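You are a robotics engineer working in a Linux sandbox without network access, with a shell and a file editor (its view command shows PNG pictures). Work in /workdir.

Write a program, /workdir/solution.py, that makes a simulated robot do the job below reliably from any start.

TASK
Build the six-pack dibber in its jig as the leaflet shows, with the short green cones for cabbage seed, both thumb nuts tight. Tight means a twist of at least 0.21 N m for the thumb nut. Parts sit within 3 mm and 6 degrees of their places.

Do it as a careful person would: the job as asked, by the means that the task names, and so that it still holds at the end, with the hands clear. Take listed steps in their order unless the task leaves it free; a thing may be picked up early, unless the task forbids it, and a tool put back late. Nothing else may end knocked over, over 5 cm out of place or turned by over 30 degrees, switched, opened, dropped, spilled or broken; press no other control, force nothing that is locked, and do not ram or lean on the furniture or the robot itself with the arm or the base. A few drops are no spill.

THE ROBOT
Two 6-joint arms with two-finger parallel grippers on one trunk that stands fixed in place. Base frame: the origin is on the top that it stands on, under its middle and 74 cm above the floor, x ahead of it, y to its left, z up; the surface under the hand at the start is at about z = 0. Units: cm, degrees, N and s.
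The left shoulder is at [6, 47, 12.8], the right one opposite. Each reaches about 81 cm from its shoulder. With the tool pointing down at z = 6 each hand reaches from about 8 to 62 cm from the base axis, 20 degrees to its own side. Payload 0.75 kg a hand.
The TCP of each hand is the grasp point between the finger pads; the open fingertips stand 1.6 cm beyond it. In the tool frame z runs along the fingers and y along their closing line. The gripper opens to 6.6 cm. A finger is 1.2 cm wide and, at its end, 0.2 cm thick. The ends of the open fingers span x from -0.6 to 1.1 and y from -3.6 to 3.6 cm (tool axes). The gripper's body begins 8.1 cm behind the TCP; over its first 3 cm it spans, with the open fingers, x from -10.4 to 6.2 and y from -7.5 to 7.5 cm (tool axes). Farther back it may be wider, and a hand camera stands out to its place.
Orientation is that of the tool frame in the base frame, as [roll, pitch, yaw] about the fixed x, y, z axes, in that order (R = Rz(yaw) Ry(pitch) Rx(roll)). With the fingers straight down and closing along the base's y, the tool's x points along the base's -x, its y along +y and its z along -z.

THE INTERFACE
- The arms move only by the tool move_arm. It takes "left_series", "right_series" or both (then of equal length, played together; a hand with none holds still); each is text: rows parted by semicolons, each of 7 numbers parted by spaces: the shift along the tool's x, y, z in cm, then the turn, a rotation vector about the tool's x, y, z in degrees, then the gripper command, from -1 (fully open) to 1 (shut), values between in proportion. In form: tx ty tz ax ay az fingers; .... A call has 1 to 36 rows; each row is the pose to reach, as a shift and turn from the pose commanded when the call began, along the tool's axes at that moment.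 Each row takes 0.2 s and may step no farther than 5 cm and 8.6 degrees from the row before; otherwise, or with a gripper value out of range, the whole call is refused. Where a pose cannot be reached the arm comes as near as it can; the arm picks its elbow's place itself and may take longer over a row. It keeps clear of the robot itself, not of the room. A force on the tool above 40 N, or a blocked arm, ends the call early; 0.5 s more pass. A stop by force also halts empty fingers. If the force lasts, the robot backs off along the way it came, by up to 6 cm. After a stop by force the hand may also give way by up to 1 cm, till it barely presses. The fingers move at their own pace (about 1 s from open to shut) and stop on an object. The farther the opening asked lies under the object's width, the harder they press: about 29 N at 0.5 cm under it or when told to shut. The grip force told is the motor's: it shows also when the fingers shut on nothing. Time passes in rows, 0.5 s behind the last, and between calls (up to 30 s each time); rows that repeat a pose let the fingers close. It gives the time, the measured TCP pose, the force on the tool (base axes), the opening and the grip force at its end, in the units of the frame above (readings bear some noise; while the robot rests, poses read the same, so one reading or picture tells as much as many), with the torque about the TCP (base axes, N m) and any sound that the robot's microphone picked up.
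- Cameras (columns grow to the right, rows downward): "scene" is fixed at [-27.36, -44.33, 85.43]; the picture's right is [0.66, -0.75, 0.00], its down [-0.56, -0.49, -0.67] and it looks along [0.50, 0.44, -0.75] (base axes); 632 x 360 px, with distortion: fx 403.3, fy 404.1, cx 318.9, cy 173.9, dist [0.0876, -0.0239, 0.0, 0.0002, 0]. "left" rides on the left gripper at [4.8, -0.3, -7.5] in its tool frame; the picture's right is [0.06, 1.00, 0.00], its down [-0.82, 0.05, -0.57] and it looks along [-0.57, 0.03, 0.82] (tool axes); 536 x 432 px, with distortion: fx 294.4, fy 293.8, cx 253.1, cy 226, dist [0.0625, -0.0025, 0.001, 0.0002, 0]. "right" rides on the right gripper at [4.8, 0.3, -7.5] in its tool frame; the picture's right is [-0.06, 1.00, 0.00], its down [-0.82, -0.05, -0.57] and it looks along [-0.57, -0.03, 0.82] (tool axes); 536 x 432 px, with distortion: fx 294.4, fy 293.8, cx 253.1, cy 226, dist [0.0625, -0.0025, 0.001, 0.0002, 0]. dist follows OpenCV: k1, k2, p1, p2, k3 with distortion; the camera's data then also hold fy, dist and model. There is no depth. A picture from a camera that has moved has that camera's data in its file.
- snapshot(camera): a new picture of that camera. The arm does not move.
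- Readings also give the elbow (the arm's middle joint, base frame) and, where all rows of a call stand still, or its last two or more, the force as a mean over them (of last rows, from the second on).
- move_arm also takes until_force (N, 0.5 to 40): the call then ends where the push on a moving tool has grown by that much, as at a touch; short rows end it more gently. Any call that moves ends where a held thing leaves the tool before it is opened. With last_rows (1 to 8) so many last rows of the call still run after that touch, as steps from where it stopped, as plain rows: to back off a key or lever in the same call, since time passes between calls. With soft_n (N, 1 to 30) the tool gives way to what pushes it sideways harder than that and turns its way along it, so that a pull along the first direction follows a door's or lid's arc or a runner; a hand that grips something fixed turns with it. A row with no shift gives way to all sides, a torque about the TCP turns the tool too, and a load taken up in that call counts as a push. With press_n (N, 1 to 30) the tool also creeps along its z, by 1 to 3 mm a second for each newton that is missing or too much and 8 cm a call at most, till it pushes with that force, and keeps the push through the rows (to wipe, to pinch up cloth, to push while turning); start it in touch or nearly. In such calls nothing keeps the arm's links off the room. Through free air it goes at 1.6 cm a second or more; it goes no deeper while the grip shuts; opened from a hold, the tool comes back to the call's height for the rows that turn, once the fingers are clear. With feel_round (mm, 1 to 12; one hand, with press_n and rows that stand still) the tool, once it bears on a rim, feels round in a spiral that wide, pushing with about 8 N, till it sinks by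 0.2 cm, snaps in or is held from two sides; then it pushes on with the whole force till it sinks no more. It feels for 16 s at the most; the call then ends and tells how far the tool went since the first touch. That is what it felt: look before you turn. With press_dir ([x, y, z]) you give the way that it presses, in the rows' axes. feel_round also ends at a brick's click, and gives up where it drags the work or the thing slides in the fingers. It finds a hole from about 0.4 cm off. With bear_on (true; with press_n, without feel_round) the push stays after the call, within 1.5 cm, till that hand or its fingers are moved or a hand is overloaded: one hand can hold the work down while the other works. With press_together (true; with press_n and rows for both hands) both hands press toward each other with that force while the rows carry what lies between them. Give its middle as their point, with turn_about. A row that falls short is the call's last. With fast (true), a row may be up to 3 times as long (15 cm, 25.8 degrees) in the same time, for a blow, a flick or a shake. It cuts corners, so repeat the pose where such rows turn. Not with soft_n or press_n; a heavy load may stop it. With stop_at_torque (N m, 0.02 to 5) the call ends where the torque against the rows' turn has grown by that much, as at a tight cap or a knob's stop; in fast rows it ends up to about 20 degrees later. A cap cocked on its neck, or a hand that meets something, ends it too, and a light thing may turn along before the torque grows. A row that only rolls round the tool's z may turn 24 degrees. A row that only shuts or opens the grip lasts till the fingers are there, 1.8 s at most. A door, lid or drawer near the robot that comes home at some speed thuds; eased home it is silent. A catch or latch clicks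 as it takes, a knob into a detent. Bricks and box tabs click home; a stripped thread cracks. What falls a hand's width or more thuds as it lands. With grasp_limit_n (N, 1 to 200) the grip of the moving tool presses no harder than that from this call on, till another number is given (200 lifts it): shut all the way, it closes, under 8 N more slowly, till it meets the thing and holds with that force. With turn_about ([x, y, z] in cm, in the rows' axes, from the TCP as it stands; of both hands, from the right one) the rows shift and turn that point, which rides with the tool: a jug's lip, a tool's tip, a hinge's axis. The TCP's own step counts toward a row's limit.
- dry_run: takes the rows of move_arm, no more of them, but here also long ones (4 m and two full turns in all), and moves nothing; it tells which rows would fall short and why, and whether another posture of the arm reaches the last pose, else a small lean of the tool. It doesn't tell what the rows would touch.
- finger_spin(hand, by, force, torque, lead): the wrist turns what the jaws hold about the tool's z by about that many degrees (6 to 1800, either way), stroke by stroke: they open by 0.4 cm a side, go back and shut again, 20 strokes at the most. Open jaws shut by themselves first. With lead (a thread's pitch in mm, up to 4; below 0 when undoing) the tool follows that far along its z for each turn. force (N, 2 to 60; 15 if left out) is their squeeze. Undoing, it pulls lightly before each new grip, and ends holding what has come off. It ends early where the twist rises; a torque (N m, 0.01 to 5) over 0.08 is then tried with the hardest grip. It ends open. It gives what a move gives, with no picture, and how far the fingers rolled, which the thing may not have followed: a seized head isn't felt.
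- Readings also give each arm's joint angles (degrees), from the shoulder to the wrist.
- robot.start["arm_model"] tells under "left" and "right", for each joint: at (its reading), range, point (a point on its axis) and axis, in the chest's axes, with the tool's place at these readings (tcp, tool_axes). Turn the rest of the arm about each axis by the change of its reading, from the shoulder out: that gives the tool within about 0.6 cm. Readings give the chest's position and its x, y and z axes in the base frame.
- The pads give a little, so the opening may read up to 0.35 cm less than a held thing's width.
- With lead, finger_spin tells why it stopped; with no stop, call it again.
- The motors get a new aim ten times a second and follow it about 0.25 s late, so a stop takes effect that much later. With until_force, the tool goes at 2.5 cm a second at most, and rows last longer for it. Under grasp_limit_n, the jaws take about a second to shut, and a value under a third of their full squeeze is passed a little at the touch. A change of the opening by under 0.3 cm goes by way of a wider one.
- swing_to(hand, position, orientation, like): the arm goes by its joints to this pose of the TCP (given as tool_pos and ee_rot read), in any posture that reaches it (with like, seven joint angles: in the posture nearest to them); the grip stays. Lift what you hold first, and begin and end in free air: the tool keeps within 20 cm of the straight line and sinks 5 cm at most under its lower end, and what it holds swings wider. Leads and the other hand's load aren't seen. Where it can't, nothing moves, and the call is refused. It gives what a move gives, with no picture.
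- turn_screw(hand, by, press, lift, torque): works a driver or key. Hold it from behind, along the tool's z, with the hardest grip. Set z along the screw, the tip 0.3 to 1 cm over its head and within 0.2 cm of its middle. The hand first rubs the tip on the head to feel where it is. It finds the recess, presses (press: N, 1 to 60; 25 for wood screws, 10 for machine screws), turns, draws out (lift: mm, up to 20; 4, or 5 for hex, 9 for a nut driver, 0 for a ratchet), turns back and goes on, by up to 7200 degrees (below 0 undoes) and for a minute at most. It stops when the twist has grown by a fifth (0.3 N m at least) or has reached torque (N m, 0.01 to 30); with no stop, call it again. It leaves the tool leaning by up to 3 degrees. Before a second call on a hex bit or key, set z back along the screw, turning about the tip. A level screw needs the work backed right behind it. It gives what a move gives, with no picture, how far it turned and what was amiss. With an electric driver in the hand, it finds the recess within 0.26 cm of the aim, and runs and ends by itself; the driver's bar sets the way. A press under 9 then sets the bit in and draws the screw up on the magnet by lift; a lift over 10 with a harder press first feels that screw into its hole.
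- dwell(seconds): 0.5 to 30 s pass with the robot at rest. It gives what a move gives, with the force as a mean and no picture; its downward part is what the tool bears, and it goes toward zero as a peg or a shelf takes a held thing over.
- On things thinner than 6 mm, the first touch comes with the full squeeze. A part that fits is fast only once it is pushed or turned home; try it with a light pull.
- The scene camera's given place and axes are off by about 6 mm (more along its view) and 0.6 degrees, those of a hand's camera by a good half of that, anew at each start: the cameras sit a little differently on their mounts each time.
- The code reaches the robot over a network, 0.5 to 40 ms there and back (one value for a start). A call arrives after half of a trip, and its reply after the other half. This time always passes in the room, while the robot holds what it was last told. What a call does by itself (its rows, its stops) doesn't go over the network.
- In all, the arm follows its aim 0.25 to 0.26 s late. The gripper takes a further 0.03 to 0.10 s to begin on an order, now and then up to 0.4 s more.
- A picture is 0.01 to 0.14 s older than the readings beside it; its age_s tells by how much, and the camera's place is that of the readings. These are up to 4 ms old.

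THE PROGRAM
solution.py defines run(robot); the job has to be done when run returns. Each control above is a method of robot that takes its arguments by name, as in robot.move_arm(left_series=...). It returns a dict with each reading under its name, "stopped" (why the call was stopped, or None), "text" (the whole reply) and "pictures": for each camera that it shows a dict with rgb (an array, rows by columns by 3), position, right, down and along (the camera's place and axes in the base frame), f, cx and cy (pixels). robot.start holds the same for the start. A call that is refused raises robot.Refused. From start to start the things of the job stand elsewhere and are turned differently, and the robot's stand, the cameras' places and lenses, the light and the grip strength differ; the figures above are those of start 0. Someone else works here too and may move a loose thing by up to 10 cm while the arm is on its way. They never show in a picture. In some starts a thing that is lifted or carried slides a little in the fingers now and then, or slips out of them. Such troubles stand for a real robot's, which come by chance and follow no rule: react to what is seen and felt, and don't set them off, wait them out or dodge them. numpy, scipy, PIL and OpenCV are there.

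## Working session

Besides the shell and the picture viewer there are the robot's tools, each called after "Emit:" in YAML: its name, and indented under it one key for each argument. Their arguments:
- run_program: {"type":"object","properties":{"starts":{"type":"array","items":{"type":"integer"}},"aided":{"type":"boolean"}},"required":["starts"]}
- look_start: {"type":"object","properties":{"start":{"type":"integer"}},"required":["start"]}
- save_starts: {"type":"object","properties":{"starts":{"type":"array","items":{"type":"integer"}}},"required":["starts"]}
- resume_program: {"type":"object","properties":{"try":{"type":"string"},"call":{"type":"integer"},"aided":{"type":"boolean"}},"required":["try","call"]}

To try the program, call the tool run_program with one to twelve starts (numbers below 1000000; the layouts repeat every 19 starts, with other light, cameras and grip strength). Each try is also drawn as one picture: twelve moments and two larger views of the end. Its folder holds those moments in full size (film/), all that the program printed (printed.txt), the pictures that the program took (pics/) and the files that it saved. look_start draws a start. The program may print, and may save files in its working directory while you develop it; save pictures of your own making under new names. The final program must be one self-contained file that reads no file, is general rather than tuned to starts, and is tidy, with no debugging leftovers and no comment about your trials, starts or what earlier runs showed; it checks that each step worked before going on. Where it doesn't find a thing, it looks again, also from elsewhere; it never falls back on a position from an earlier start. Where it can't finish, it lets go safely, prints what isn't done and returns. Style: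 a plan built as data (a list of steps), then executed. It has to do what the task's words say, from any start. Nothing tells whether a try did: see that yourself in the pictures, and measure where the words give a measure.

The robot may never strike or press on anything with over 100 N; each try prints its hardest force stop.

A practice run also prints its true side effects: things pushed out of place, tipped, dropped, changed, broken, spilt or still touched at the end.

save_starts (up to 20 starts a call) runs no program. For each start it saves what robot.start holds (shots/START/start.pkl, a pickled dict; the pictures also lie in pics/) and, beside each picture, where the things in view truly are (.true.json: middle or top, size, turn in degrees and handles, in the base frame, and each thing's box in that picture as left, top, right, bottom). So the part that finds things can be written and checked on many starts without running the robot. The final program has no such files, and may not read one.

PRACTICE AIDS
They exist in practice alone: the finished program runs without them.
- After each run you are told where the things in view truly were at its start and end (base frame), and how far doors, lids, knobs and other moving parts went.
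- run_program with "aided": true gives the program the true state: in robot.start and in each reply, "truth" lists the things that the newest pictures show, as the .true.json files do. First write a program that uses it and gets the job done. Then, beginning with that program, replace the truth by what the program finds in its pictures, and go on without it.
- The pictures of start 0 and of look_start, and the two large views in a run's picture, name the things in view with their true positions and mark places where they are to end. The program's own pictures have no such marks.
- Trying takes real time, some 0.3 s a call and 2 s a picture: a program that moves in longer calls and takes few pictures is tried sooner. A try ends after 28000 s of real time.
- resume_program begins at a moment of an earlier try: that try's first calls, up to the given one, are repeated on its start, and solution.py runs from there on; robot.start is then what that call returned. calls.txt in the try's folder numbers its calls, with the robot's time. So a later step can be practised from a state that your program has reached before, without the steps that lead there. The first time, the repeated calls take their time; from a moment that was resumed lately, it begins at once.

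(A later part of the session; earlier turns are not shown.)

```bash
cd /workdir; cat src/10_geom.py src/20_view.py
```

```text
"""Builds the six-pack dibber in its jig: six short cones, keeper plate, two spacers, handle, two thumb nuts.

The hands survey the bench and calibrate themselves on the dibber plate. Then the steps of PLAN are carried out:
each part is measured in the hand camera, gripped, measured again in the grip, fitted and checked.
Units: cm, degrees, N. Poses are 4 x 4 matrices in the base frame; a part's origin is the middle of its underside.
"""
from collections import namedtuple
from contextlib import suppress

import cv2
import numpy as np
from scipy.ndimage import gaussian_filter1d
from scipy.optimize import linear_sum_assignment
from scipy.spatial.transform import Rotation

# ---------------------------------------------------------------- geometry

UP = np.array([0.0, 0.0, 1.0])


def turn(axis, degrees):
    """Rotation matrices about the x (0), y (1) or z (2) axis."""
    angle = np.radians(degrees)
    j, k = (axis + 1) % 3, (axis + 2) % 3
    rot = np.zeros(np.shape(angle) + (3, 3))
    rot[..., axis, axis] = 1
    rot[..., j, j] = rot[..., k, k] = np.cos(angle)
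    rot[..., k, j], rot[..., j, k] = np.sin(angle), -np.sin(angle)
    return rot


def frame(position=(0, 0, 0), rot=np.eye(3)):
    position = np.asarray(position, float)
    pose = np.zeros(np.broadcast_shapes(position.shape[:-1], rot.shape[:-2]) + (4, 4))
    pose[..., :3, :3], pose[..., :3, 3], pose[..., 3, 3] = rot, position, 1
    return pose


def inverse(pose):
    return np.linalg.inv(pose)


def apply(pose, points):
    return np.asarray(points, float) @ np.swapaxes(pose[..., :3, :3], -1, -2) + (
        pose[:3, 3] if pose.ndim == 2 else pose[..., None, :3, 3])


def from_row(row):
    """The pose of a shift and a rotation vector."""
    return frame(row[..., :3], Rotation.from_rotvec(row[..., 3:6], degrees=True).as_matrix())


def to_row(pose):
    return np.concatenate([pose[..., :3, 3], Rotation.from_matrix(pose[..., :3, :3]).as_rotvec(degrees=True)], -1)


def shifted(pose, shift):
    return frame(shift) @ pose


def length(vectors):
    return np.linalg.norm(vectors, axis=-1)


def unit(vectors):
    return vectors / np.maximum(length(vectors), 1e-9)[..., None]


def angle_between(a, b):
    return np.degrees(np.arccos(np.clip(np.sum(unit(a) * unit(b), -1), -1, 1)))


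def lean(pose):
    return angle_between(pose[..., :3, 2], UP)


def heading(vector):
    return np.degrees(np.arctan2(vector[..., 1], vector[..., 0]))


def ring(radius, z, centre=(0, 0), count=32):
    angle = np.linspace(0, 2 * np.pi, count, endpoint=False)
    return np.c_[centre[0] + radius * np.cos(angle), centre[1] + radius * np.sin(angle), np.full(count, z)]


def corners(half_x, half_y, *heights):
    return np.array([[x, y, z] for x in (-half_x, half_x) for y in (-half_y, half_y) for z in heights], float)


class Solid:
    """A box standing on the origin of its pose, with its upright edges rounded (so also a cylinder)."""

    def __init__(self, pose, half_x, half_y, height, rounding=0.0, alike=False):
        self.into = inverse(pose @ frame((0, 0, height / 2)))
        self.half = np.array([half_x, half_y, height / 2])
        self.rounding, self.alike = rounding, alike

    def distance(self, points):
        d = np.abs(apply(self.into, points)) - self.half
        x, y = d[..., 0] + self.rounding, d[..., 1] + self.rounding
        flat = np.hypot(np.maximum(x, 0), np.maximum(y, 0)) + np.minimum(np.maximum(x, y), 0) - self.rounding
        return np.hypot(np.maximum(flat, 0), np.maximum(d[..., 2], 0)) + np.minimum(np.maximum(flat, d[..., 2]), 0)

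    def hides(self, eye, points):
        """Whether the solid stands between the eye and each point; one that looks alike also hides it from behind."""
        start, rays = apply(self.into, eye), self.into[:3, :3] @ (points - eye).T + 1e-9
        a, b = (-self.half - start)[:, None] / rays, (self.half - start)[:, None] / rays
        enter, leave = np.maximum(np.minimum(a, b).max(0), 0), np.minimum(np.maximum(a, b).min(0), 9 if self.alike else 1)
        hidden = enter < leave
        if self.rounding and hidden.any():
            hidden[hidden] = self.distance(eye + (enter + leave)[hidden, None] / 2 * (points[hidden] - eye)) < 0
        return hidden


def cylinder(pose, radius, height):
    return Solid(pose, radius, radius, height, radius)


# ---------------------------------------------------------------- the arms

UPPER_ARM, FOREARM, HAND, ELBOW_STRAIGHT = 30.594, 30.0, 19.98, 11.31
TOOL_AXES = np.array([[0.0, 0, 1], [0, 1, 0], [-1, 0, 0]])
POINTING_DOWN = np.diag([-1.0, 1, -1])
JOINT_LOW = np.array([-168, -95, 29, -120, 15, -168])
JOINT_HIGH = np.array([168, 64, 168, 120, 121, 168])
FINGER_OPEN, FINGERTIP = 6.6, 1.6


class Chain:
    """The kinematics of the right arm (side 1) or the left one (side -1), its shoulder shifted and tilted by an error."""

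    def __init__(self, side, error=np.zeros(6)):
        self.side, self.base = side, frame((6.0, -47.0 * side, 12.8)) @ from_row(error)
        self.shoulder = self.base[:3, 3]

    def links(self, joints):
        """The elbow, the wrist and the tool's pose."""
        q = np.moveaxis(np.asarray(joints, float), -1, 0)
        swing = self.base[:3, :3] @ turn(2, self.side * q[0])
        elbow = self.shoulder + UPPER_ARM * (swing @ turn(1, q[1] + ELBOW_STRAIGHT - 90))[..., 0]
        forearm = swing @ turn(1, q[1] + q[2] - 90) @ turn(0, self.side * q[3])
        wrist = elbow + FOREARM * forearm[..., 0]
        rot = forearm @ turn(1, q[4]) @ turn(0, self.side * q[5]) @ TOOL_AXES
        return elbow, wrist, frame(wrist + HAND * rot[..., 2], rot)

    def pose(self, joints):
        return self.links(joints)[-1]

    def joints(self, pose):
        """Elbow up and wrist bent down; out of reach the elbow comes out straight."""
        pose = inverse(self.base) @ pose
        wrist = pose[..., :3, 3] - HAND * pose[..., :3, 2]
        reach, swing = length(wrist), heading(wrist)
        bend = np.arccos(np.clip((reach ** 2 - UPPER_ARM ** 2 - FOREARM ** 2) / (2 * UPPER_ARM * FOREARM), -1, 1))
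        rise = np.arcsin(wrist[..., 2] / reach) + np.arctan2(FOREARM * np.sin(bend), UPPER_ARM + FOREARM * np.cos(bend))
        lift, elbow = 90 - ELBOW_STRAIGHT - np.degrees(rise), np.degrees(bend) + ELBOW_STRAIGHT
        m = np.swapaxes(turn(2, swing) @ turn(1, lift + elbow - 90), -1, -2) @ pose[..., :3, :3] @ TOOL_AXES.T
        roll, spin = np.arctan2(m[..., 1, 0], -m[..., 2, 0]), np.arctan2(m[..., 0, 1], m[..., 0, 2])
        return np.stack([self.side * swing, lift, elbow, self.side * np.degrees(roll),
                         np.degrees(np.arccos(np.clip(m[..., 0, 0], -1, 1))), self.side * np.degrees(spin)], -1)

    def sag(self, joints):
        """By how much each joint's aim has to lead for the weight that it bears."""
        elbow, wrist, tool = self.links(joints)
        tcp, outward = tool[..., :3, 3], unit((wrist - self.shoulder) * (1, 1, 0))
        out = [np.sum((point - self.shoulder) * outward, -1) / 100 for point in (elbow, wrist, tcp)]
        lead = np.zeros(np.shape(joints))
        lead[..., 1] = -2.02 * out[0] - 0.25 * out[1] - 1.21 * out[2]
        lead[..., 2] = 0.95 * (out[1] - out[0]) - 2.38 * (out[2] - out[0])
        lead[..., 3] = 0.025 * self.side * np.sum(np.cross(tcp - wrist, UP) * unit(wrist - elbow), -1)
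        return lead

    def spheres(self, joints, in_hand):
        """The centres and radii of the spheres in the tool frame, of the forearm and of the upper arm."""
        elbow, wrist, tool = self.links(joints)
        steps = np.linspace(0, 1, 6)[:, None]
        forearm = wrist[..., None, :] + steps * (elbow - wrist)[..., None, :]
        upper_arm = elbow[..., None, :] + steps[1:3] * (self.shoulder - elbow)[..., None, :]
        return np.concatenate([apply(tool, in_hand[:, :3]), forearm, upper_arm], -2), np.r_[in_hand[:, 3], [4.5] * 8]


def within_limits(joints):
    return ((joints > JOINT_LOW) & (joints < JOINT_HIGH)).all(-1)


def finger_section(z):
    """The span in x, the gap to the gripping plane and the thickness of a finger at a z of the tool."""
    levels = (-8.1, -5.2, -2.3, 0.0, FINGERTIP)
    return [np.interp(z, levels, values) for values in ((-2.5, -2.5, -1.55, -0.8, -0.25), (2.7, 2.7, 1.9, 1.3, 0.85),
                                                        (0.4, 0.4, 0.0, 0.0, 0.0), (2.5, 2.7, 2.1, 1.0, 0.2))]


def hand_spheres(opening):
    """Rows of x, y, z and radius that fill the gripper, in the tool frame."""
    spheres = []
    for z in (1.45, 1.1, 0.65, 0.1, -0.6, -1.5, -2.6, -3.9, -5.2, -6.8):
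        back, front, gap, thickness = finger_section(z)
        radius = thickness / 2
        spheres += [(x, sign * (opening / 2 + gap + radius), z, radius)
                    for sign in (-1, 1) for x in np.linspace(back + 0.8 * radius, front - 0.8 * radius, 3)]
    spheres += [(x, y, -9.5, 1.6) for x in (-0.2, 1.0) for y in np.linspace(-6.3, 6.3, 8)]
    spheres += [(5.0, 0, -8.3, 1.15), (3.4, 0, -9.2, 1.2), (-3.8, 0, -12, 2.2)]
    spheres += [(x, y, z, 1.7) for x in (-10.2, -7.4) for y in (-1.4, 1.4) for z in (-11, -12.8)]
    spheres += [(0, 0, z, 3.7) for z in (-12, -15, -18, -21)]
    return np.array(spheres)


# ---------------------------------------------------------------- seeing

Contour = namedtuple("Contour", "role points shade")
Contour.__doc__ = "The outline of a convex 'body', or of a 'face' or 'hole' on top; the thing has more of the shade."
Trace = namedtuple("Trace", "view points lines owners sought")
Trace.__doc__ = "Points of a thing, the lines in a view on which they were seen, their contours, and the number sought of each."


def camera_pose(picture):
    u, _, v = np.linalg.svd(np.c_[picture["right"], picture["down"], picture["along"]])
    return frame(picture["position"], u @ v)


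def ramp(values, zero, one):
    return np.clip((values - zero) / (one - zero), 0, 1)


SHADES = {
    "light": lambda green, blue, level: 2.5 * level,
    "dark": lambda green, blue, level: 2 * ramp(green + blue, 0.03, 0.2) - level,
    "white": lambda green, blue, level: 3 * (level + blue),
    "paper": lambda green, blue, level: ramp(level, 0.05, 0.2) * ramp(blue, -0.15, -0.08),
    "green": lambda green, blue, level: ramp(green, 0.2, 0.42) * ramp(blue, 0.05, -0.12),
    "blue": lambda green, blue, level: ramp(blue, 0.15, 0.33) * ramp(green, 0.1, 0.25),
    "brown": lambda green, blue, level: ramp(green, -0.06, -0.14) * ramp(level, 0.05, -0.1) * ramp(green, -0.5, -0.4),
    "wood": lambda green, blue, level: ramp(blue, -0.08, -0.2) * ramp(green, 0.05, -0.05),
    "black": lambda green, blue, level: ramp(level, -0.35, -0.65) * ramp(green + blue, 0.06, 0.18) * ramp(green, 0.4, 0.28),
    "grey": lambda green, blue, level: ramp(green + blue, 0.06, 0.16) * ramp(level, -0.25, 0.05) * ramp(green, 0.3, 0.2),
}


class View:
    """An undistorted picture of a hand camera. Its pose follows the arm's calibration."""

    def __init__(self, arm, picture):
        self.arm = arm
        self.reading = arm.nominal.joints(camera_pose(picture) @ inverse(arm.nominal_mount))
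        self.lens = np.array([[picture["f"], 0, picture["cx"]], [0, picture["fy"], picture["cy"]], [0, 0, 1]])
        self.size = np.array(picture["rgb"].shape[1::-1])
        source = cv2.initUndistortRectifyMap(self.lens, np.array(picture["dist"], float), None, self.lens,
                                             tuple(self.size), cv2.CV_32FC1)
        self.rgb = cv2.remap(picture["rgb"], *source, cv2.INTER_CUBIC)
        self.clear = ((np.dstack(source) > 2) & (np.dstack(source) < self.size - 3)).all(-1).astype(np.uint8)
        rim = 0.4 if arm.mount is arm.nominal_mount else 0.15
        for sign in (-1, 1):
            finger = [(x, sign * (arm.opening / 2 + y), z) for z in (-5.2, -2.3, 0, FINGERTIP + rim)
                      for back, front, gap, thickness in [finger_section(z)]
                      for x in (back - rim, front + rim) for y in (gap - rim, gap + thickness + rim)]
            cv2.fillConvexPoly(self.clear, cv2.convexHull(self.pixels(finger, arm.mount).astype(np.int32)), 0)

    @property
    def camera(self):
        return self.arm.chain.pose(self.reading + self.arm.offsets) @ self.arm.mount

    def pixels(self, points, camera):
        seen = apply(inverse(camera), points) @ self.lens.T
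        return np.where(seen[..., 2:] > 0.5, seen[..., :2] / np.maximum(seen[..., 2:], 0.5), -1e4)

    def shows(self, points, camera, solids=()):
        """Whether the points are in the picture, behind neither a finger nor one of the solids."""
        column, row = np.clip(self.pixels(points, camera).round().astype(int), 0, self.size - 1).T
        shown = self.clear[row, column] > 0
        if solids and shown.any():
            inside = points[shown]
            shown[shown] = ~np.any([solid.hides(camera[:3, 3], inside) for solid in solids], 0)
        return shown

    def colours(self, pixels):
        """The colours at a two-dimensional array of pixels."""
        return cv2.remap(self.rgb, pixels.astype(np.float32), None, cv2.INTER_CUBIC).astype(np.float32)

    def shade(self, name, colours):
        """How much the colours have of a shade, judged against the bench's colour."""
        red, green, blue = np.moveaxis(np.log((np.maximum(colours, 0) + 4) / (self.arm.bench_colour + 4)), -1, 0)
        return SHADES[name](green - red, blue - green, (red + green + blue) / 3)

    def trace(self, contours, pose, reach, solids=(), camera=None):
        """Seeks the edges of a thing within so many pixels of where they would be at the pose."""
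        camera = self.camera if camera is None else camera
        steps = np.arange(-reach - 2, reach + 2.01, 0.5)
        points, lines, owners, sought = [np.zeros((0, 3))], [np.zeros((0, 3))], [], np.zeros(len(contours))
        for index, contour, local, normals in self.outlines(contours, inverse(pose) @ camera):
            shown = self.shows(apply(pose, local), camera, solids)
            if not shown.any():
                continue
            local, normals = local[shown], normals[shown] * (-1 if contour.role == "hole" else 1)
            pixels = self.pixels(apply(pose, local), camera)
            colours = gaussian_filter1d(self.colours(pixels[:, None] + steps[:, None] * normals[:, None]), 1, axis=1)
            shade = self.shade(contour.shade, colours)
            slope = length(colours[:, 5:-3] - colours[:, 3:-5]) / self.arm.bench_colour.mean()
            score = slope * np.clip(2 * (shade[:, :-8] - shade[:, 8:]), 0, 1) / (1 + (steps[4:-4] / reach) ** 2)
            best = score[:, 1:-1].argmax(1) + 1
            before, peak, after = (slope[np.arange(len(best)), best + k] for k in (-1, 0, 1))
            fine = np.clip(0.5 * (before - after) / np.minimum(before - 2 * peak + after, -1e-6), -1.5, 1.5)
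            found = score[np.arange(len(best)), best] > 0.02
            offsets = np.sum(pixels * normals, -1) + steps[best + 4] + 0.5 * fine
            points.append(local[found])
            lines.append(np.c_[normals, -offsets][found] @ self.lens)
            owners += [index] * found.sum()
            sought[index] = len(local)
        return Trace(self, np.concatenate(points), np.concatenate(lines), np.array(owners, int), sought)

    def outlines(self, contours, camera):
        """Each contour that faces the camera, points along it, and the outward directions there in the picture."""
        outlines = []
        for index, contour in enumerate(contours):
            pixels = self.pixels(contour.points, camera)
            turned_away = contour.role != "body" and unit(camera[:3, 3] - contour.points.mean(0))[2] < 0.25
            if turned_away or (pixels == -1e4).any():
                continue
            hull = cv2.convexHull(pixels.astype(np.float32), returnPoints=False)[:, 0]
            points, sides = contour.points[hull], pixels[np.roll(hull, -1)] - pixels[hull]
            ends = np.r_[0, np.cumsum(length(sides))]
            count = int(np.clip(ends[-1] / 3, 12, 250))
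            side, part = np.divmod(np.interp((np.arange(count) + 0.5) * ends[-1] / count, ends, np.arange(len(ends))), 1)
            side = side.astype(int)
            along = points[side] + part[:, None] * (np.roll(points, -1, 0) - points)[side]
            outlines.append((index, contour, along, self.pixels(along, camera), unit(sides[side, ::-1] * (1, -1))))
        for index, contour, along, pixels, normals in outlines:
            free = np.ones(len(along), bool)
            for _, other, _, rim, outward in outlines:
                if other is not contour and other.role == contour.role == "body":
                    free &= (pixels @ outward.T - np.sum(rim * outward, -1)).max(1) > 0.5
            yield index, contour, along[free], normals[free]


def misses(trace, pose, camera):
    """By how many pixels the traced points lie beside their lines."""
    seen = apply(inverse(camera) @ pose, trace.points)
    return np.sum(seen * trace.lines, -1) / seen[:, 2]


def solve(errors, start, traces, noise):
    """Robust Gauss-Newton; the unknowns are in units of their doubt, and one view counts as 25 edge points."""
    share = np.concatenate([np.full(len(t.points), min(1, 25 / max(len(t.points), 1))) for t in traces])
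    x = np.array(start, float)
    for spread in (8 * noise, 4 * noise, 2 * noise, 1.5 * noise, 1.5 * noise):
        error = errors(x)
        slopes = np.array([errors(x + step) - error for step in 1e-4 * np.eye(len(x))]) / 1e-4
        weighted = slopes * share / (noise ** 2 * (1 + (error / spread) ** 2))
        x -= np.linalg.solve(weighted @ slopes.T + np.eye(len(x)), weighted @ error + x)
    return x


def fit(views, contours, guess, doubt, solids=(), reaches=(7, 4, 2, 2)):
    """Moves a thing onto its edges. Returns its pose, the share of its outline that fits, and the traces."""
    cameras, x, pose = [view.camera for view in views], np.zeros(6), guess

    def errors(y):
        moved = guess @ from_row(y * doubt)
        return np.concatenate([misses(trace, moved, camera) for trace, camera in zip(traces, cameras)])

    for reach in reaches:
        traces = [view.trace(contours, pose, reach, solids, camera) for view, camera in zip(views, cameras)]
        x = solve(errors, x, traces, 0.2 * reach)
        pose = guess @ from_row(x * doubt)
    fitting = counted = 0
    for trace, camera in zip(traces, cameras):
        close = abs(misses(trace, pose, camera)) < np.maximum(1, 20 / length(apply(pose, trace.points) - camera[:3, 3]))
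        weights = 40 / np.maximum(trace.sought, 40)
        fitting, counted = fitting + weights[trace.owners[close]].sum(), counted + weights @ trace.sought
    return pose, fitting / max(counted, 20), traces


class Chart:
    """A level grid over the bench on which views are merged and searched."""

    def __init__(self, low, high, cell=0.25):
        self.cell = cell
        self.grid = np.stack(np.meshgrid(*(np.arange(a, b, cell) for a, b in zip(low, high)), indexing="ij"), -1)

    def merge(self, views, shade, z, solids=()):
        """The mean of a shade over the views at a height, and how well each cell is seen."""
        points = np.dstack([self.grid, np.full(self.grid.shape[:2], z)])
        total, weights = np.zeros(points.shape[:2]), np.zeros(points.shape[:2])
        for view in views:
            camera = view.camera
            shown = view.shows(points.reshape(-1, 3), camera, solids).reshape(weights.shape)
            distance = length(points[shown] - camera[:3, 3])
            weight = ((camera[2, 3] - z) / distance) ** 3 * np.minimum(35 / distance, 1.3) ** 2
            total[shown] += weight * view.shade(shade, view.colours(view.pixels(points, camera))[shown])
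            weights[shown] += weight
        return total / np.maximum(weights, 0.05), weights

    def match(self, image, pattern, radius, yaws):
        """Per cell the best answer to a pattern (a weight for each x and y of a thing), and its yaw."""
        steps = self.cell * np.arange(-round(radius / self.cell), round(radius / self.cell) + 1)
        offsets = np.stack(np.meshgrid(steps, steps, indexing="ij"), -1)
        answers = []
        for yaw in yaws:
            kernel = pattern(*np.moveaxis(offsets @ turn(2, yaw)[:2, :2], -1, 0)).astype(float)
            kernel /= np.where(kernel > 0, kernel[kernel > 0].sum(), max(-kernel[kernel < 0].sum(), 1))
            answers.append(cv2.filter2D(image, cv2.CV_32F, kernel, borderType=cv2.BORDER_CONSTANT))
        return np.max(answers, 0), np.asarray(yaws)[np.argmax(answers, 0)]

    def peaks(self, score, yaw, least, apart, most):
        """The best cells as (score, x, y, yaw)."""
        score, found = score.copy(), []
        while len(found) < most and score.max() > least:
            cell = np.unravel_index(score.argmax(), score.shape)
            found.append((score[cell], *self.grid[cell], yaw[cell]))
            score[length(self.grid - self.grid[cell]) < apart] = -1
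        return found
```

```bash
cd /workdir; cat src/30_arm.py
```

```text
# ---------------------------------------------------------------- moving

FRICTION = np.array([0.05, 0.62, 0.39, 0.14, 0.2, 0.13])
TRAVEL_STEP, APPROACH_STEP, FITTING_STEP = 3.0, 1.0, 0.4


class Setback(Exception):
    """A step did not work out; it may be tried again."""


MISHAPS = (Setback, ValueError, IndexError, cv2.error)


class Arm:
    """One arm in true coordinates: its readings are corrected by the joints' offsets, its aim for sag and friction."""

    def __init__(self, robot, name):
        self.robot, self.name = robot, name
        self.chain = self.nominal = Chain(1 if name == "right" else -1)
        self.offsets, self.slack, self.bias, self.friction = *np.zeros((3, 6)), FRICTION
        self.asked_opening, self.aim, self.aim_known = FINGER_OPEN, None, False
        self.take(robot.start)
        picture = robot.start["pictures"][name]
        self.mount = self.nominal_mount = inverse(self.nominal.pose(self.reading)) @ camera_pose(picture)
        self.bench_colour = np.median(picture["rgb"][:150].reshape(-1, 3), 0)
        self.guess_aim()

    @property
    def joints(self):
        return self.reading + self.offsets

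    @property
    def pose(self):
        return self.chain.pose(self.joints)

    def take(self, reply):
        rot = Rotation.from_euler("xyz", reply[self.name + "_ee_rot"], degrees=True).as_matrix()
        self.reading = self.nominal.joints(frame(reply[self.name + "_tool_pos"], rot))
        self.opening, self.twist = reply[self.name + "_width"], -rot[:, 2] @ reply[self.name + "_wrist_torque"]
        return reply

    def guess_aim(self):
        """After a stop the aim is known only from where the arm is."""
        self.aim, self.aim_known = self.reading + self.chain.sag(self.joints) + self.slack, False
        self.bias = np.zeros(6)

    def reset_aim(self):
        """In free air: makes the robot's aim the one that is reckoned with here, once the two have drifted apart."""
        if self.aim_known and abs(self.bias).max() < 1.2:
            return
        self.guess_aim()
        pose = self.nominal.pose(self.aim)
        angles = Rotation.from_matrix(pose[:3, :3]).as_euler("xyz", degrees=True)
        with suppress(self.robot.Refused):
            self.take(self.robot.swing_to(hand=self.name, position=pose[:3, 3].tolist(), orientation=angles.tolist(),
                                          like=np.insert(self.aim, 2, 0).tolist()))
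            self.aim_known = True

    def send(self, aims, **options):
        rows = to_row(inverse(self.nominal.pose(self.aim)) @ self.nominal.pose(aims))
        fingers = 1 - 2 * self.asked_opening / FINGER_OPEN
        series = ";".join(" ".join(f"{value:.4f}" for value in (*row, fingers)) for row in rows)
        try:
            reply = self.take(self.robot.move_arm(**{self.name + "_series": series}, **options))
        except self.robot.Refused as refusal:
            raise Setback(f"a move was refused: {refusal}") from refusal
        self.aim = aims[-1]
        if not reply["stopped"] and "out of reach" in reply["text"]:
            reply["stopped"] = "the arm fell short"
        if reply["stopped"]:
            self.guess_aim()
        return reply

    def follow(self, waypoints, step=TRAVEL_STEP, touching=False, **options):
        """Goes through joint waypoints by at most so many cm a row. Returns why it was stopped, or None."""
        knots = np.vstack([self.joints, waypoints])
        path = np.vstack([knots[:1]] + [np.linspace(a, b, 21)[1:] for a, b in zip(knots, knots[1:])])
        poses = self.chain.pose(path)
        moves = to_row(inverse(poses[:-1]) @ poses[1:])
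        rows = np.r_[0, np.cumsum(np.maximum(length(moves[:, :3]) / step, length(moves[:, 3:]) / 6.5) + 1e-9)]
        marks = np.linspace(0, rows[-1], int(rows[-1]) + 2)[1:]
        marks = np.r_[marks[:-1], rows[-1] - 0.3 * marks[0], rows[-1], rows[-1]]
        path = np.array([np.interp(marks, rows, joint) for joint in path.T]).T
        aims, previous, old_slack = [self.aim], knots[0], self.slack
        for joints, lead in zip(path, self.chain.sag(path)):
            self.slack = np.clip(self.slack + 10 * (joints - previous), -self.friction, self.friction)
            aim, previous = joints - self.offsets + lead + self.slack + self.bias, joints
            move = to_row(inverse(self.nominal.pose(aims[-1])) @ self.nominal.pose(aim))
            aims += list(np.linspace(aims[-1], aim, int(max(length(move[:3]) / 4.6, length(move[3:]) / 8)) + 2)[1:])
        for part in np.array_split(aims[1:], (len(aims) + 34) // 36):
            stopped = self.send(part, **options)["stopped"]
            if stopped:
                return stopped
        if not touching:
            error = (path[-1] - self.joints) / max(abs(path[-1] - self.joints).max(), 1)
            reversal = (self.slack - old_slack) / self.friction * (rows[-1] < 1)
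            self.bias = np.clip(self.bias + 0.45 * error, -2, 2)
            self.friction = np.clip(self.friction + 0.08 * error * reversal, 0.5 * FRICTION, 1.15 * FRICTION)
        return None

    def line(self, goal, step=APPROACH_STEP, **options):
        """Moves the tool straight to a pose."""
        start = self.pose
        move = to_row(inverse(start) @ goal)
        parts = np.linspace(0, 1, int(length(move[:3]) + length(move[3:]) / 5) + 2)[1:, None]
        return self.follow(self.chain.joints(start @ from_row(parts * move)), step, **options)

    def settle(self, goal, tolerance, points=(0, 0, FINGERTIP)):
        """Corrects till points of the tool are where the goal has them; their height counts half."""
        for tries in range(10):
            miss = length((apply(self.pose, points) - apply(goal, points)) * (1, 1, 0.5)).mean()
            TRIES.append((tries, tolerance, miss, self.name, self.friction))
            if miss < tolerance * 1.08 ** tries:
                return
            if tries > 1 and miss > 1 or self.line(goal):
                raise Setback("the hand does not get to its place")

    def feel_down(self, depth):
        """Presses straight down, and feels round for the way on wherever the held part bears on a rim."""
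        lower = self.aim + self.chain.joints(shifted(self.pose, -depth * UP)) - self.joints
        way = unit((inverse(self.nominal.pose(self.aim)) @ self.nominal.pose(lower))[:3, 3])
        self.send(np.array([self.aim, self.aim]), press_n=6, press_dir=way.tolist(), feel_round=5)
        self.guess_aim()

    def set_fingers(self, opening):
        self.asked_opening = float(np.clip(opening, 0, FINGER_OPEN))
        self.send(np.array([self.aim, self.aim]))

    def mean_twist(self):
        """The torque against the tool's roll, over a few readings."""
        twists = [self.twist]
        for _ in range(3):
            self.send(self.aim[None])
            twists.append(self.twist)
        return np.mean(twists)

    def look(self):
        return View(self, self.robot.snapshot(camera=self.name)["pictures"][self.name])
```

```bash
cd /workdir; cat src/40_things.py src/45_parts.py
```

```text
# ---------------------------------------------------------------- the jig and what stands about

PLATE_TOP, STUD_SHOULDER, STUD_TOP = 5.7, 13.5, 14.8
HOLES = [(x, y) for y in (-2.05, 2.05) for x in (0, -4.1, 4.1)]
STUDS = [(-7.4, 0), (7.4, 0)]
PLATE_CONTOURS = [Contour("face", corners(9, 4.25, PLATE_TOP), "white")] + [
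    Contour("hole", ring(0.745, PLATE_TOP, hole), "white") for hole in HOLES]
LEAFLET_FACE = frame(rot=turn(0, 63))
LEAFLET_CONTOURS = [Contour("body", apply(LEAFLET_FACE, corners(21, 14.85, 0) + (0, 14.85, 0)), "paper")]
BLOCK_TOP = 6.2
BLOCK_HOLES = [(x, y) for x in (-6.9, -2.3, 2.3, 6.9) for y in (-2.3, 2.3)]
BLOCK_CONTOURS = [Contour("body", corners(9.5, 5, 0, BLOCK_TOP), "wood")] + [
    Contour("hole", ring(0.75, BLOCK_TOP, hole), "light") for hole in BLOCK_HOLES]
ROBOT_SOLIDS = [cylinder(frame(), 5, 4), cylinder(frame(), 4, 10), cylinder(frame((0, 0, 8), turn(1, -14.6)), 2.6, 55)] + [
    solid for foot in (frame((6, -47, 0)), frame((6, 47, 0)))
    for solid in (cylinder(foot, 10.5, 0.5), cylinder(foot, 6.5, 14), Solid(foot @ frame((-10, 0, 0)), 9, 6.5, 6))]
KEPT_FREE = [cylinder(frame(), 5.2, 12)] + [cylinder(frame((6, y, 0)), 11.2, 8.7) for y in (-47, 47)]
UNSEEN_SOLIDS = [Solid(frame((30, 0, 0)), 60, 60, 13), Solid(frame((60, 0, 0)), 24, 38, 26)]


def stud_solids(jig):
    return [cylinder(jig @ frame((*stud, PLATE_TOP)), 0.4, STUD_TOP - PLATE_TOP) for stud in STUDS]


def jig_solids(jig):
    return [Solid(jig, 13.5, 6.5, 1), Solid(jig @ frame((0, 0, 4.5)), 9, 4.25, 1.2), *stud_solids(jig),
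            *(Solid(jig @ frame((x, 0, 0)), 2, 5.4, 5.5) for x in (-8.3, 8.3))]


def leaflet_solids(leaflet):
    return [Solid(leaflet @ LEAFLET_FACE @ frame((0, 14.85, -8)), 21.3, 15.2, 8.2)]


def on_bench(x, y, yaw):
    return frame((x, y, 0), turn(2, yaw))


def box_pattern(half_x, half_y, border):
    """Counts a rectangle for and a border around it against."""
    return lambda x, y: 2 * ((abs(x) < half_x) & (abs(y) < half_y)) - (
        (abs(x) < half_x + border) & (abs(y) < half_y + border))


def plate_pattern(x, y):
    to_hole = np.min([np.hypot(x - hole[0], y - hole[1]) for hole in HOLES], 0)
    return box_pattern(8.5, 4, 0)(x, y) * (to_hole > 1.1) - (to_hole < 0.6)


def leaflet_pattern(x, y):
    """The lower margin of the sheet, seen from the bench in front of it."""
    return 2 * ((abs(x) < 21) & (y > 0) & (y < 2.5)) - ((abs(x) < 25) & (abs(y) < 2.5))


def find_plate(view, like=None):
    """The jig's pose as one view has it, and its trace; None if the plate does not show."""
    chart = Chart((0, -32), (62, 32))
    score, yaw = chart.match(chart.merge([view], "paper", PLATE_TOP)[0], plate_pattern, 10, np.arange(0, 180, 6))
    for _, x, y, yaw in chart.peaks(score, yaw, 0.45, 3, 3):
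        guess = on_bench(x, y, yaw)
        if like is not None and guess[:3, 0] @ like[:3, 0] < 0:
            guess = on_bench(x, y, yaw + 180)
        pose, share, (trace,) = fit([view], PLATE_CONTOURS, guess, np.repeat((3, 6), 3), reaches=(7, 5, 3, 2, 2))
        if share > 0.7 and trace.sought.sum() > 150:
            return pose, trace
    return None


def calibrate(arms, traces, jig):
    """Fits each arm's joint offsets, shoulder and camera mount, and the jig's pose, to all the traces of the plate."""
    doubt = np.r_[5, 5, 8, np.tile(np.repeat((3, 0.4, 0, 0.35, 0.4), (6, 5, 1, 3, 3)), 2)]
    traces = [trace for arm in arms for trace in traces if trace.view.arm is arm]
    readings = [np.array([t.view.reading for t in traces if t.view.arm is arm]).reshape(-1, 6) for arm in arms]
    owner = np.repeat(np.arange(len(traces)), [len(trace.points) for trace in traces])
    points = np.concatenate([np.c_[trace.points, np.ones(len(trace.points))] for trace in traces])
    lines = np.concatenate([trace.lines for trace in traces])

    def errors(x):
        values = x * doubt
        cameras = np.concatenate([
            Chain(arm.nominal.side, own[6:12]).pose(reading + own[:6]) @ arm.nominal_mount @ from_row(own[12:])
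            for arm, reading, own in zip(arms, readings, values[3:].reshape(2, -1))])
        seen = np.einsum("nij,nj->ni", (inverse(cameras) @ jig @ on_bench(*values[:3]))[owner, :3], points)
        return np.sum(seen * lines, -1) / seen[:, 2]

    x = np.zeros(len(doubt))
    for noise in (6, 0.6):
        x = solve(errors, x, traces, noise)
    for arm, own in zip(arms, (x * doubt)[3:].reshape(2, -1)):
        arm.offsets, arm.chain = own[:6], Chain(arm.nominal.side, own[6:12])
        arm.mount = arm.nominal_mount @ from_row(own[12:])
    return jig @ on_bench(*(x * doubt)[:3]), np.median(abs(errors(x)))


def find_leaflet(views, solids):
    chart = Chart((5, -60), (100, 60), 0.5)
    score, yaw = chart.match(chart.merge(views, "paper", 0.5, solids)[0], leaflet_pattern, 26, np.arange(-150, -29, 3))
    for _, x, y, yaw in chart.peaks(score, yaw, 0.3, 5, 1):
        return fit(views, LEAFLET_CONTOURS, on_bench(x, y, yaw), (2, 2, 0, 0, 0, 3), solids, (12, 7, 4))[0]
    return None


def find_block(views, solids, jig, known=None):
    """The pose of the block with the long cones. It takes good views to overrule a known pose."""
    if known is not None and fit(views, BLOCK_CONTOURS, known, (0.1, 0.1, 0, 0, 0, 1), solids)[1] > 0.3:
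        return known
    chart = Chart((-15, -60), (75, 60), 0.5)
    wood = chart.merge(views, "wood", BLOCK_TOP, solids)[0]
    score, yaw = chart.match(wood, box_pattern(9.5, 5, 2), 14, np.arange(0, 180, 4))
    score[length(chart.grid - jig[:2, 3]) < 12] = 0
    for _, x, y, yaw in chart.peaks(score, yaw, 0.3, 5, 12):
        pose, share, _ = fit(views, BLOCK_CONTOURS, on_bench(x, y, yaw), (1, 1, 0, 0, 0, 4), solids)
        if share > (0.35 if known is None else 0.6):
            return pose
    return known


# ---------------------------------------------------------------- the parts

Grip = namedtuple("Grip", "tool width tilt cost seats")
Grip.__doc__ = "The tool's pose in the part's frame, and whether the part can be fitted from there."
Sign = namedtuple("Sign", "z pattern yaws least postures")
Sign.__doc__ = "How a part shows on a chart at a height, the least answer that counts, and its poses about that spot."


def grips(spots, width, overshoot, tilts, seats=(1, 0), easy_tilt=30):
    """Grips with the fingertips so far beyond a spot, tilted about their closing line but reaching no lower.

    Those with a tilt in the range of seats will do for fitting the part.
    """
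    holds = []
    for spot in spots:
        for tilt in tilts:
            rise = max(0, 0.55 * abs(np.sin(np.radians(tilt))) - overshoot * (1 - np.cos(np.radians(tilt))))
            tool = frame(spot + rise * UP, turn(1, tilt) @ POINTING_DOWN) @ frame((-0.3, 0, overshoot - FINGERTIP))
            holds.append(Grip(tool, width, tilt, (tilt / easy_tilt) ** 2 + (spot[0] / 2.2) ** 2, seats[0] <= tilt <= seats[1]))
    return holds


def disc_pattern(hole, radius, border):
    return lambda x, y: 2 * ((np.hypot(x, y) < radius) & (np.hypot(x, y) >= hole)) - (np.hypot(x, y) < radius + border)


class Kind:
    """A kind of part. Its pieces are (half x, half y, bottom, top); round kinds turn freely about their z.

    Rests are poses in which it stays on the bench; from a tipping it falls into one of them.
    A tube is the same from both ends, and shows by its sides when it lies.
    """

    def __init__(self, name, count, shade, is_round, pieces, contours, signs, holds, rests=(frame(),), tippings=(), tube=None):
        self.name, self.count, self.shade, self.is_round = name, count, shade, is_round
        self.pieces, self.contours, self.signs, self.grips, self.tube = pieces, contours, signs, holds, tube
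        self.height = max(piece[3] for piece in pieces)
        self.turns = frame(rot=turn(2, np.arange(0, 360, 15 if is_round else 180)))
        if tube:
            self.turns = np.r_[self.turns, self.tilted(self.turns, 180)]
        self.skin = np.concatenate([ring(x, z, count=8) if is_round else corners(x * part, y, z)
                                    for x, y, *ends in pieces for z in ends for part in ((1,) if is_round else (1, 0.6, 0.2))])
        self.rests, self.tippings = ([shifted(pose, -apply(pose, self.skin)[:, 2].min() * UP - self.middle(pose) * (1, 1, 0))
                                      for pose in poses] for poses in (rests, tippings))

    def spheres(self):
        """Rows of x, y, z and radius that about cover the part."""
        x, y = np.max(self.pieces, 0)[:2]
        radius = y if self.is_round else self.height / 2 + 0.2
        spots = [np.linspace(-max(half - radius, 0), max(half - radius, 0), int(np.ceil(half / radius - 1e-6)))
                 for half in (x, y, self.height / 2)]
        return np.array([(a, b, c + self.height / 2, radius) for a in spots[0] for b in spots[1] for c in spots[2]])

    def middle(self, pose):
        return apply(pose, (0, 0, self.height / 2))

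    def tilted(self, pose, degrees):
        middle = frame((0, 0, self.height / 2))
        return pose @ middle @ frame(rot=turn(1, degrees)) @ inverse(middle)

    def fit(self, views, guess, doubt, solids=(), reaches=(7, 4, 2, 2)):
        """Fits the part, turning it about its middle. Returns its pose and the share of its outline that fits."""
        middle = frame((0, 0, self.height / 2))
        contours = self.tube if self.tube and lean(guess) > 45 else self.contours
        contours = [contour._replace(points=contour.points - middle[:3, 3]) for contour in contours]
        doubt = np.multiply(doubt, (1, 1, 1, 1, 1, not self.is_round))
        pose, share, _ = fit(views, contours, guess @ middle, doubt, solids, reaches)
        return pose @ inverse(middle), share

    def locate(self, views, guess, shift, solids):
        """Fits a part that is at rest; one that stands on the bench comes out upright, one sunk into things fits ill."""
        doubt = (shift, shift, shift, 6, 0 if self.tube else 6, 4)
        pose, share = self.fit(views, guess, doubt, solids) if lean(guess) > 0 else (guess, 0)
        if lean(pose) < 14 and abs(self.middle(pose)[2] - self.height / 2) < 0.6 or lean(guess) == 0:
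            upright = self.fit(views, on_bench(*apply(pose, (0, 0, 0.8 * self.height))[:2], heading(pose[:3, 0])),
                               (shift, shift, 0.04, 0, 0, 3), solids)
            if self.is_round or upright[1] > share - 0.15:
                pose, share = upright
        skin = apply(pose, self.skin)
        sunk = min([skin[:, 2].min()] + [solid.distance(skin).min() for solid in solids]) < -0.6
        return levelled(pose) if self.is_round and lean(pose) > 0 else pose, 0 if sunk else share


def levelled(pose):
    """The same pose of a round thing, turned about its axis till its y is level."""
    return frame(pose[:3, 3], turn(2, heading(pose[:3, 2])) @ turn(1, lean(pose)))


def attitudes(yaws, pitches=(0,), rolls=(0,)):
    return frame(rot=np.array([turn(2, yaw) @ turn(1, pitch) @ turn(0, roll) for yaw in yaws for pitch in pitches for roll in rolls]))


def bar(name, shade, half_width, height, overshoot):
    rounded = np.concatenate([corners(9 - inset, half_width - inset, z, height - z) for inset, z in ((0.1, 0), (0.03, 0.03), (0, 0.1))])
    contours = [Contour("body", rounded, shade)] + [Contour("hole", ring(0.5, height, stud), "light") for stud in STUDS]
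    postures = attitudes([0], (0, -7, 7, -15, 15, -25, 25), (0, -15, 15, -40, 40, -65, 65, -90, 90)) @ frame(-height * UP)
    signs = [Sign(z, box_pattern(9, half_width, 1), np.arange(0, 180, 4), 0.3, postures) for z in (height, 4, 6.5, 9)]
    holds = grips([(x, 0, height / 2) for x in (0, -2, 2, -4, 4)], 2 * half_width, overshoot, np.arange(-45, 46, 5), (-35, 35))
    edgewise = [grip._replace(tool=frame(height / 2 * UP, turn(0, roll)) @ grip.tool, cost=grip.cost + 3) for roll in (-90, 90)
                for grip in grips([(x, 0, half_width - 0.4) for x in (0, -3, 3)], height, 0.6, np.arange(-30, 31, 15))]
    return Kind(name, 1, shade, False, [(9, half_width, 0, height)], contours, signs, holds + edgewise,
                attitudes((0, 90)), attitudes((0, 45, 90, 135), rolls=(-39, 39)))


FALLEN_CONE = np.concatenate([attitudes(range(0, 360, 15), (0, 20, 38, 51, 64, 76, 90, 110, 180)) @ frame(-z * UP) for z in (3.5, 2.7)])
CONE = Kind("short cone", 6, "green", True, [(1.05, 1.05, 3, 4), (0.7, 0.7, 1.5, 3), (0.3, 0.3, 0.4, 1.5)],
            [Contour("body", np.r_[ring(1.05, 3), ring(1.05, 4)], "green"),
             Contour("body", np.r_[ring(0.7, 3), ring(0.7, 1.7), ring(0.08, 0)], "green")],
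            [Sign(z, disc_pattern(0, 1.0, 0), [0], 0.55, FALLEN_CONE) for z in (3.5, 2.3, 1.1, 6.6)],
            grips([(0, 0, 3.5)], 2.1, 0.6, np.arange(-75, 76, 5), (-75, 75))
            + [grip._replace(cost=grip.cost + 2) for grip in grips([(0, 0, 3.5)], 2.1, 0.27, np.arange(-105, 106, 15), (-75, 75))]
            + grips([(0, 0, 1.9)], 1.4, 0.18, (-120, -105, -90, -75, 75, 90, 105, 120))
            + grips([(0, 0, 2.15)], 1.4, 0.4, (-165, -150, -135, 135, 150, 165), easy_tilt=70),
            attitudes(range(0, 360, 45), [76]), attitudes(range(0, 360, 45), [115]))
KEEPER = bar("keeper plate", "blue", 2.8, 1.2, 0.35)
HANDLE = bar("handle", "brown", 1.2, 2.0, 0.6)
SPACER = Kind("spacer", 2, "grey", True, [(1, 1, 0, 4)],
              [Contour("face", ring(1, 4), "light"), Contour("hole", ring(0.48, 4), "light")],
              [Sign(4, disc_pattern(0.45, 1, 0.5), [0], 0.3, frame([-4 * UP])),
               Sign(1.6, box_pattern(1.8, 0.7, 0.8), np.arange(0, 180, 15), 0.4, frame([(-2, 0, -0.6)], turn(1, 90)))],
              grips([(0, 0, 3)], 2.0, 0.9, np.arange(-60, 61, 5), (-25, 50))
              + grips([(0, 0, 2.7)], 2.0, 0.35, (-90, -75, -60, -50, -40, 40, 50, 60, 75, 90)),
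              [frame(), *attitudes(range(0, 180, 45), [90])], tube=[Contour("body", np.r_[ring(1, 0), ring(1, 4)], "light")])
NUT = Kind("thumb nut", 2, "black", True, [(1.6, 1.6, 0, 1.8)],
           [Contour("body", np.r_[ring(1.56, 0.65), ring(1.53, 1.75)], "dark"), Contour("hole", ring(0.39, 1.8), "light")],
           [Sign(1.3, disc_pattern(0, 1.5, 1.2), [0], 0.3, frame([-1.3 * UP]))],
           grips([(0, 0, 1.2)], 3.2, 0.55, (-45, -35, -27, -20, -13, 0, 13, 20, 27, 35, 45), (-20, 20), 10))
KINDS = [CONE, KEEPER, SPACER, HANDLE, NUT]
SLIDING = [KEEPER, SPACER, HANDLE]


class Part:
    def __init__(self, kind, pose):
        self.kind, self.pose, self.seat = kind, pose, None

    @property
    def middle(self):
        return self.kind.middle(self.pose)

    def solids(self, alike=False):
        return [Solid(self.pose @ frame((0, 0, bottom)), x, y, top - bottom, x * self.kind.is_round, alike)
                for x, y, bottom, top in self.kind.pieces]

    def distance(self, point):
        return min(solid.distance(point) for solid in self.solids())


def fill(views, kind, poses, solids):
    """How much of the part's shade the views show where it would be at each pose."""
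    points = apply(poses, (kind.skin - (0, 0, kind.height / 2)) * 0.85 + (0, 0, kind.height / 2))
    total = weights = 0
    for view in views:
        camera = view.camera
        shown = view.shows(points.reshape(-1, 3), camera, solids).reshape(points.shape[:2])
        total = total + shown * view.shade(kind.shade, view.colours(view.pixels(points, camera)))
        weights = weights + shown
    return (total / np.maximum(weights, 1)).mean(-1) - np.maximum(-points[..., 2].min(-1), 0)


def likeliest(views, kind, guesses, solids):
    """The few poses near the guesses that fill the part's shade best, by ever finer random search."""
    rng, middle = np.random.default_rng(0), frame((0, 0, kind.height / 2))
    for spread in (1.0, 0.7, 0.35):
        nudges = from_row(spread * rng.normal(0, (0.5, 0.5, 0.5, 10, 10, 0), (700, 6)))
        tries = guesses[np.arange(len(nudges)) % len(guesses)] @ middle @ nudges @ inverse(middle)
        guesses = tries[np.argsort(-fill(views, kind, tries, solids))[:int(20 * spread)]]
    return guesses[:3]


def showing(views, spot, solids):
    """The nearest views that show a spot."""
    return sorted((view for view in views if view.shows(spot[None], view.camera, solids)[0]),
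                  key=lambda view: length(view.camera[:3, 3] - spot))[:8]


def seek(views, kind, chart, solids, known):
    """The parts of a kind that the views show on a chart, other than the known parts; the surest first."""
    peaks, found = [], []
    for sign in kind.signs:
        image = chart.merge(views, kind.shade, sign.z, solids)[0]
        score, yaw = chart.match(image, sign.pattern, 3 if kind.is_round else 11, sign.yaws)
        peaks += [(*peak, sign) for peak in chart.peaks(score, yaw, sign.least, 1.8, kind.count + 3)]
    for score, x, y, yaw, sign in sorted(peaks, key=lambda peak: -peak[0]):
        spot, sure = np.array([x, y, sign.z]), known + [part for _, share, part in found if share > 0.7]
        about = [solid for solid in solids if solid.distance(spot) < 25]
        if any(part.distance(spot) < 1 for part in sure) or any(solid.distance(spot) < 0 for solid in about):
            continue
        near = showing(views, spot, about)
        if len(near) < 2:
            continue
        guesses = frame(spot, turn(2, yaw)) @ sign.postures
        fits = [kind.locate(near, guesses[0], 0.5, about)]
        if fits[0][1] < (0.7 if kind.is_round else 0.88) and len(guesses) > 1:
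            fits += [kind.locate(near, guess, 0.4, about) for guess in likeliest(near, kind, guesses, about)]
        pose, share = max(fits, key=lambda result: result[1])
        DEBUG and print(kind.name, round(score, 2), spot, len(near), round(share, 2), kind.middle(pose), lean(pose).round())
        if share > 0.45:
            found.append((share + score / 2 + 0.03 * len(near) + 0.25 * (lean(pose) == 0), share, Part(kind, pose)))
        if share > 0.88 and kind.count == 1:
            break
    parts = []
    for _, _, part in sorted(found, key=lambda entry: -entry[0]):
        if all(other.distance(part.middle) > 0.6 for other in known + parts):
            parts.append(part)
    return parts
```

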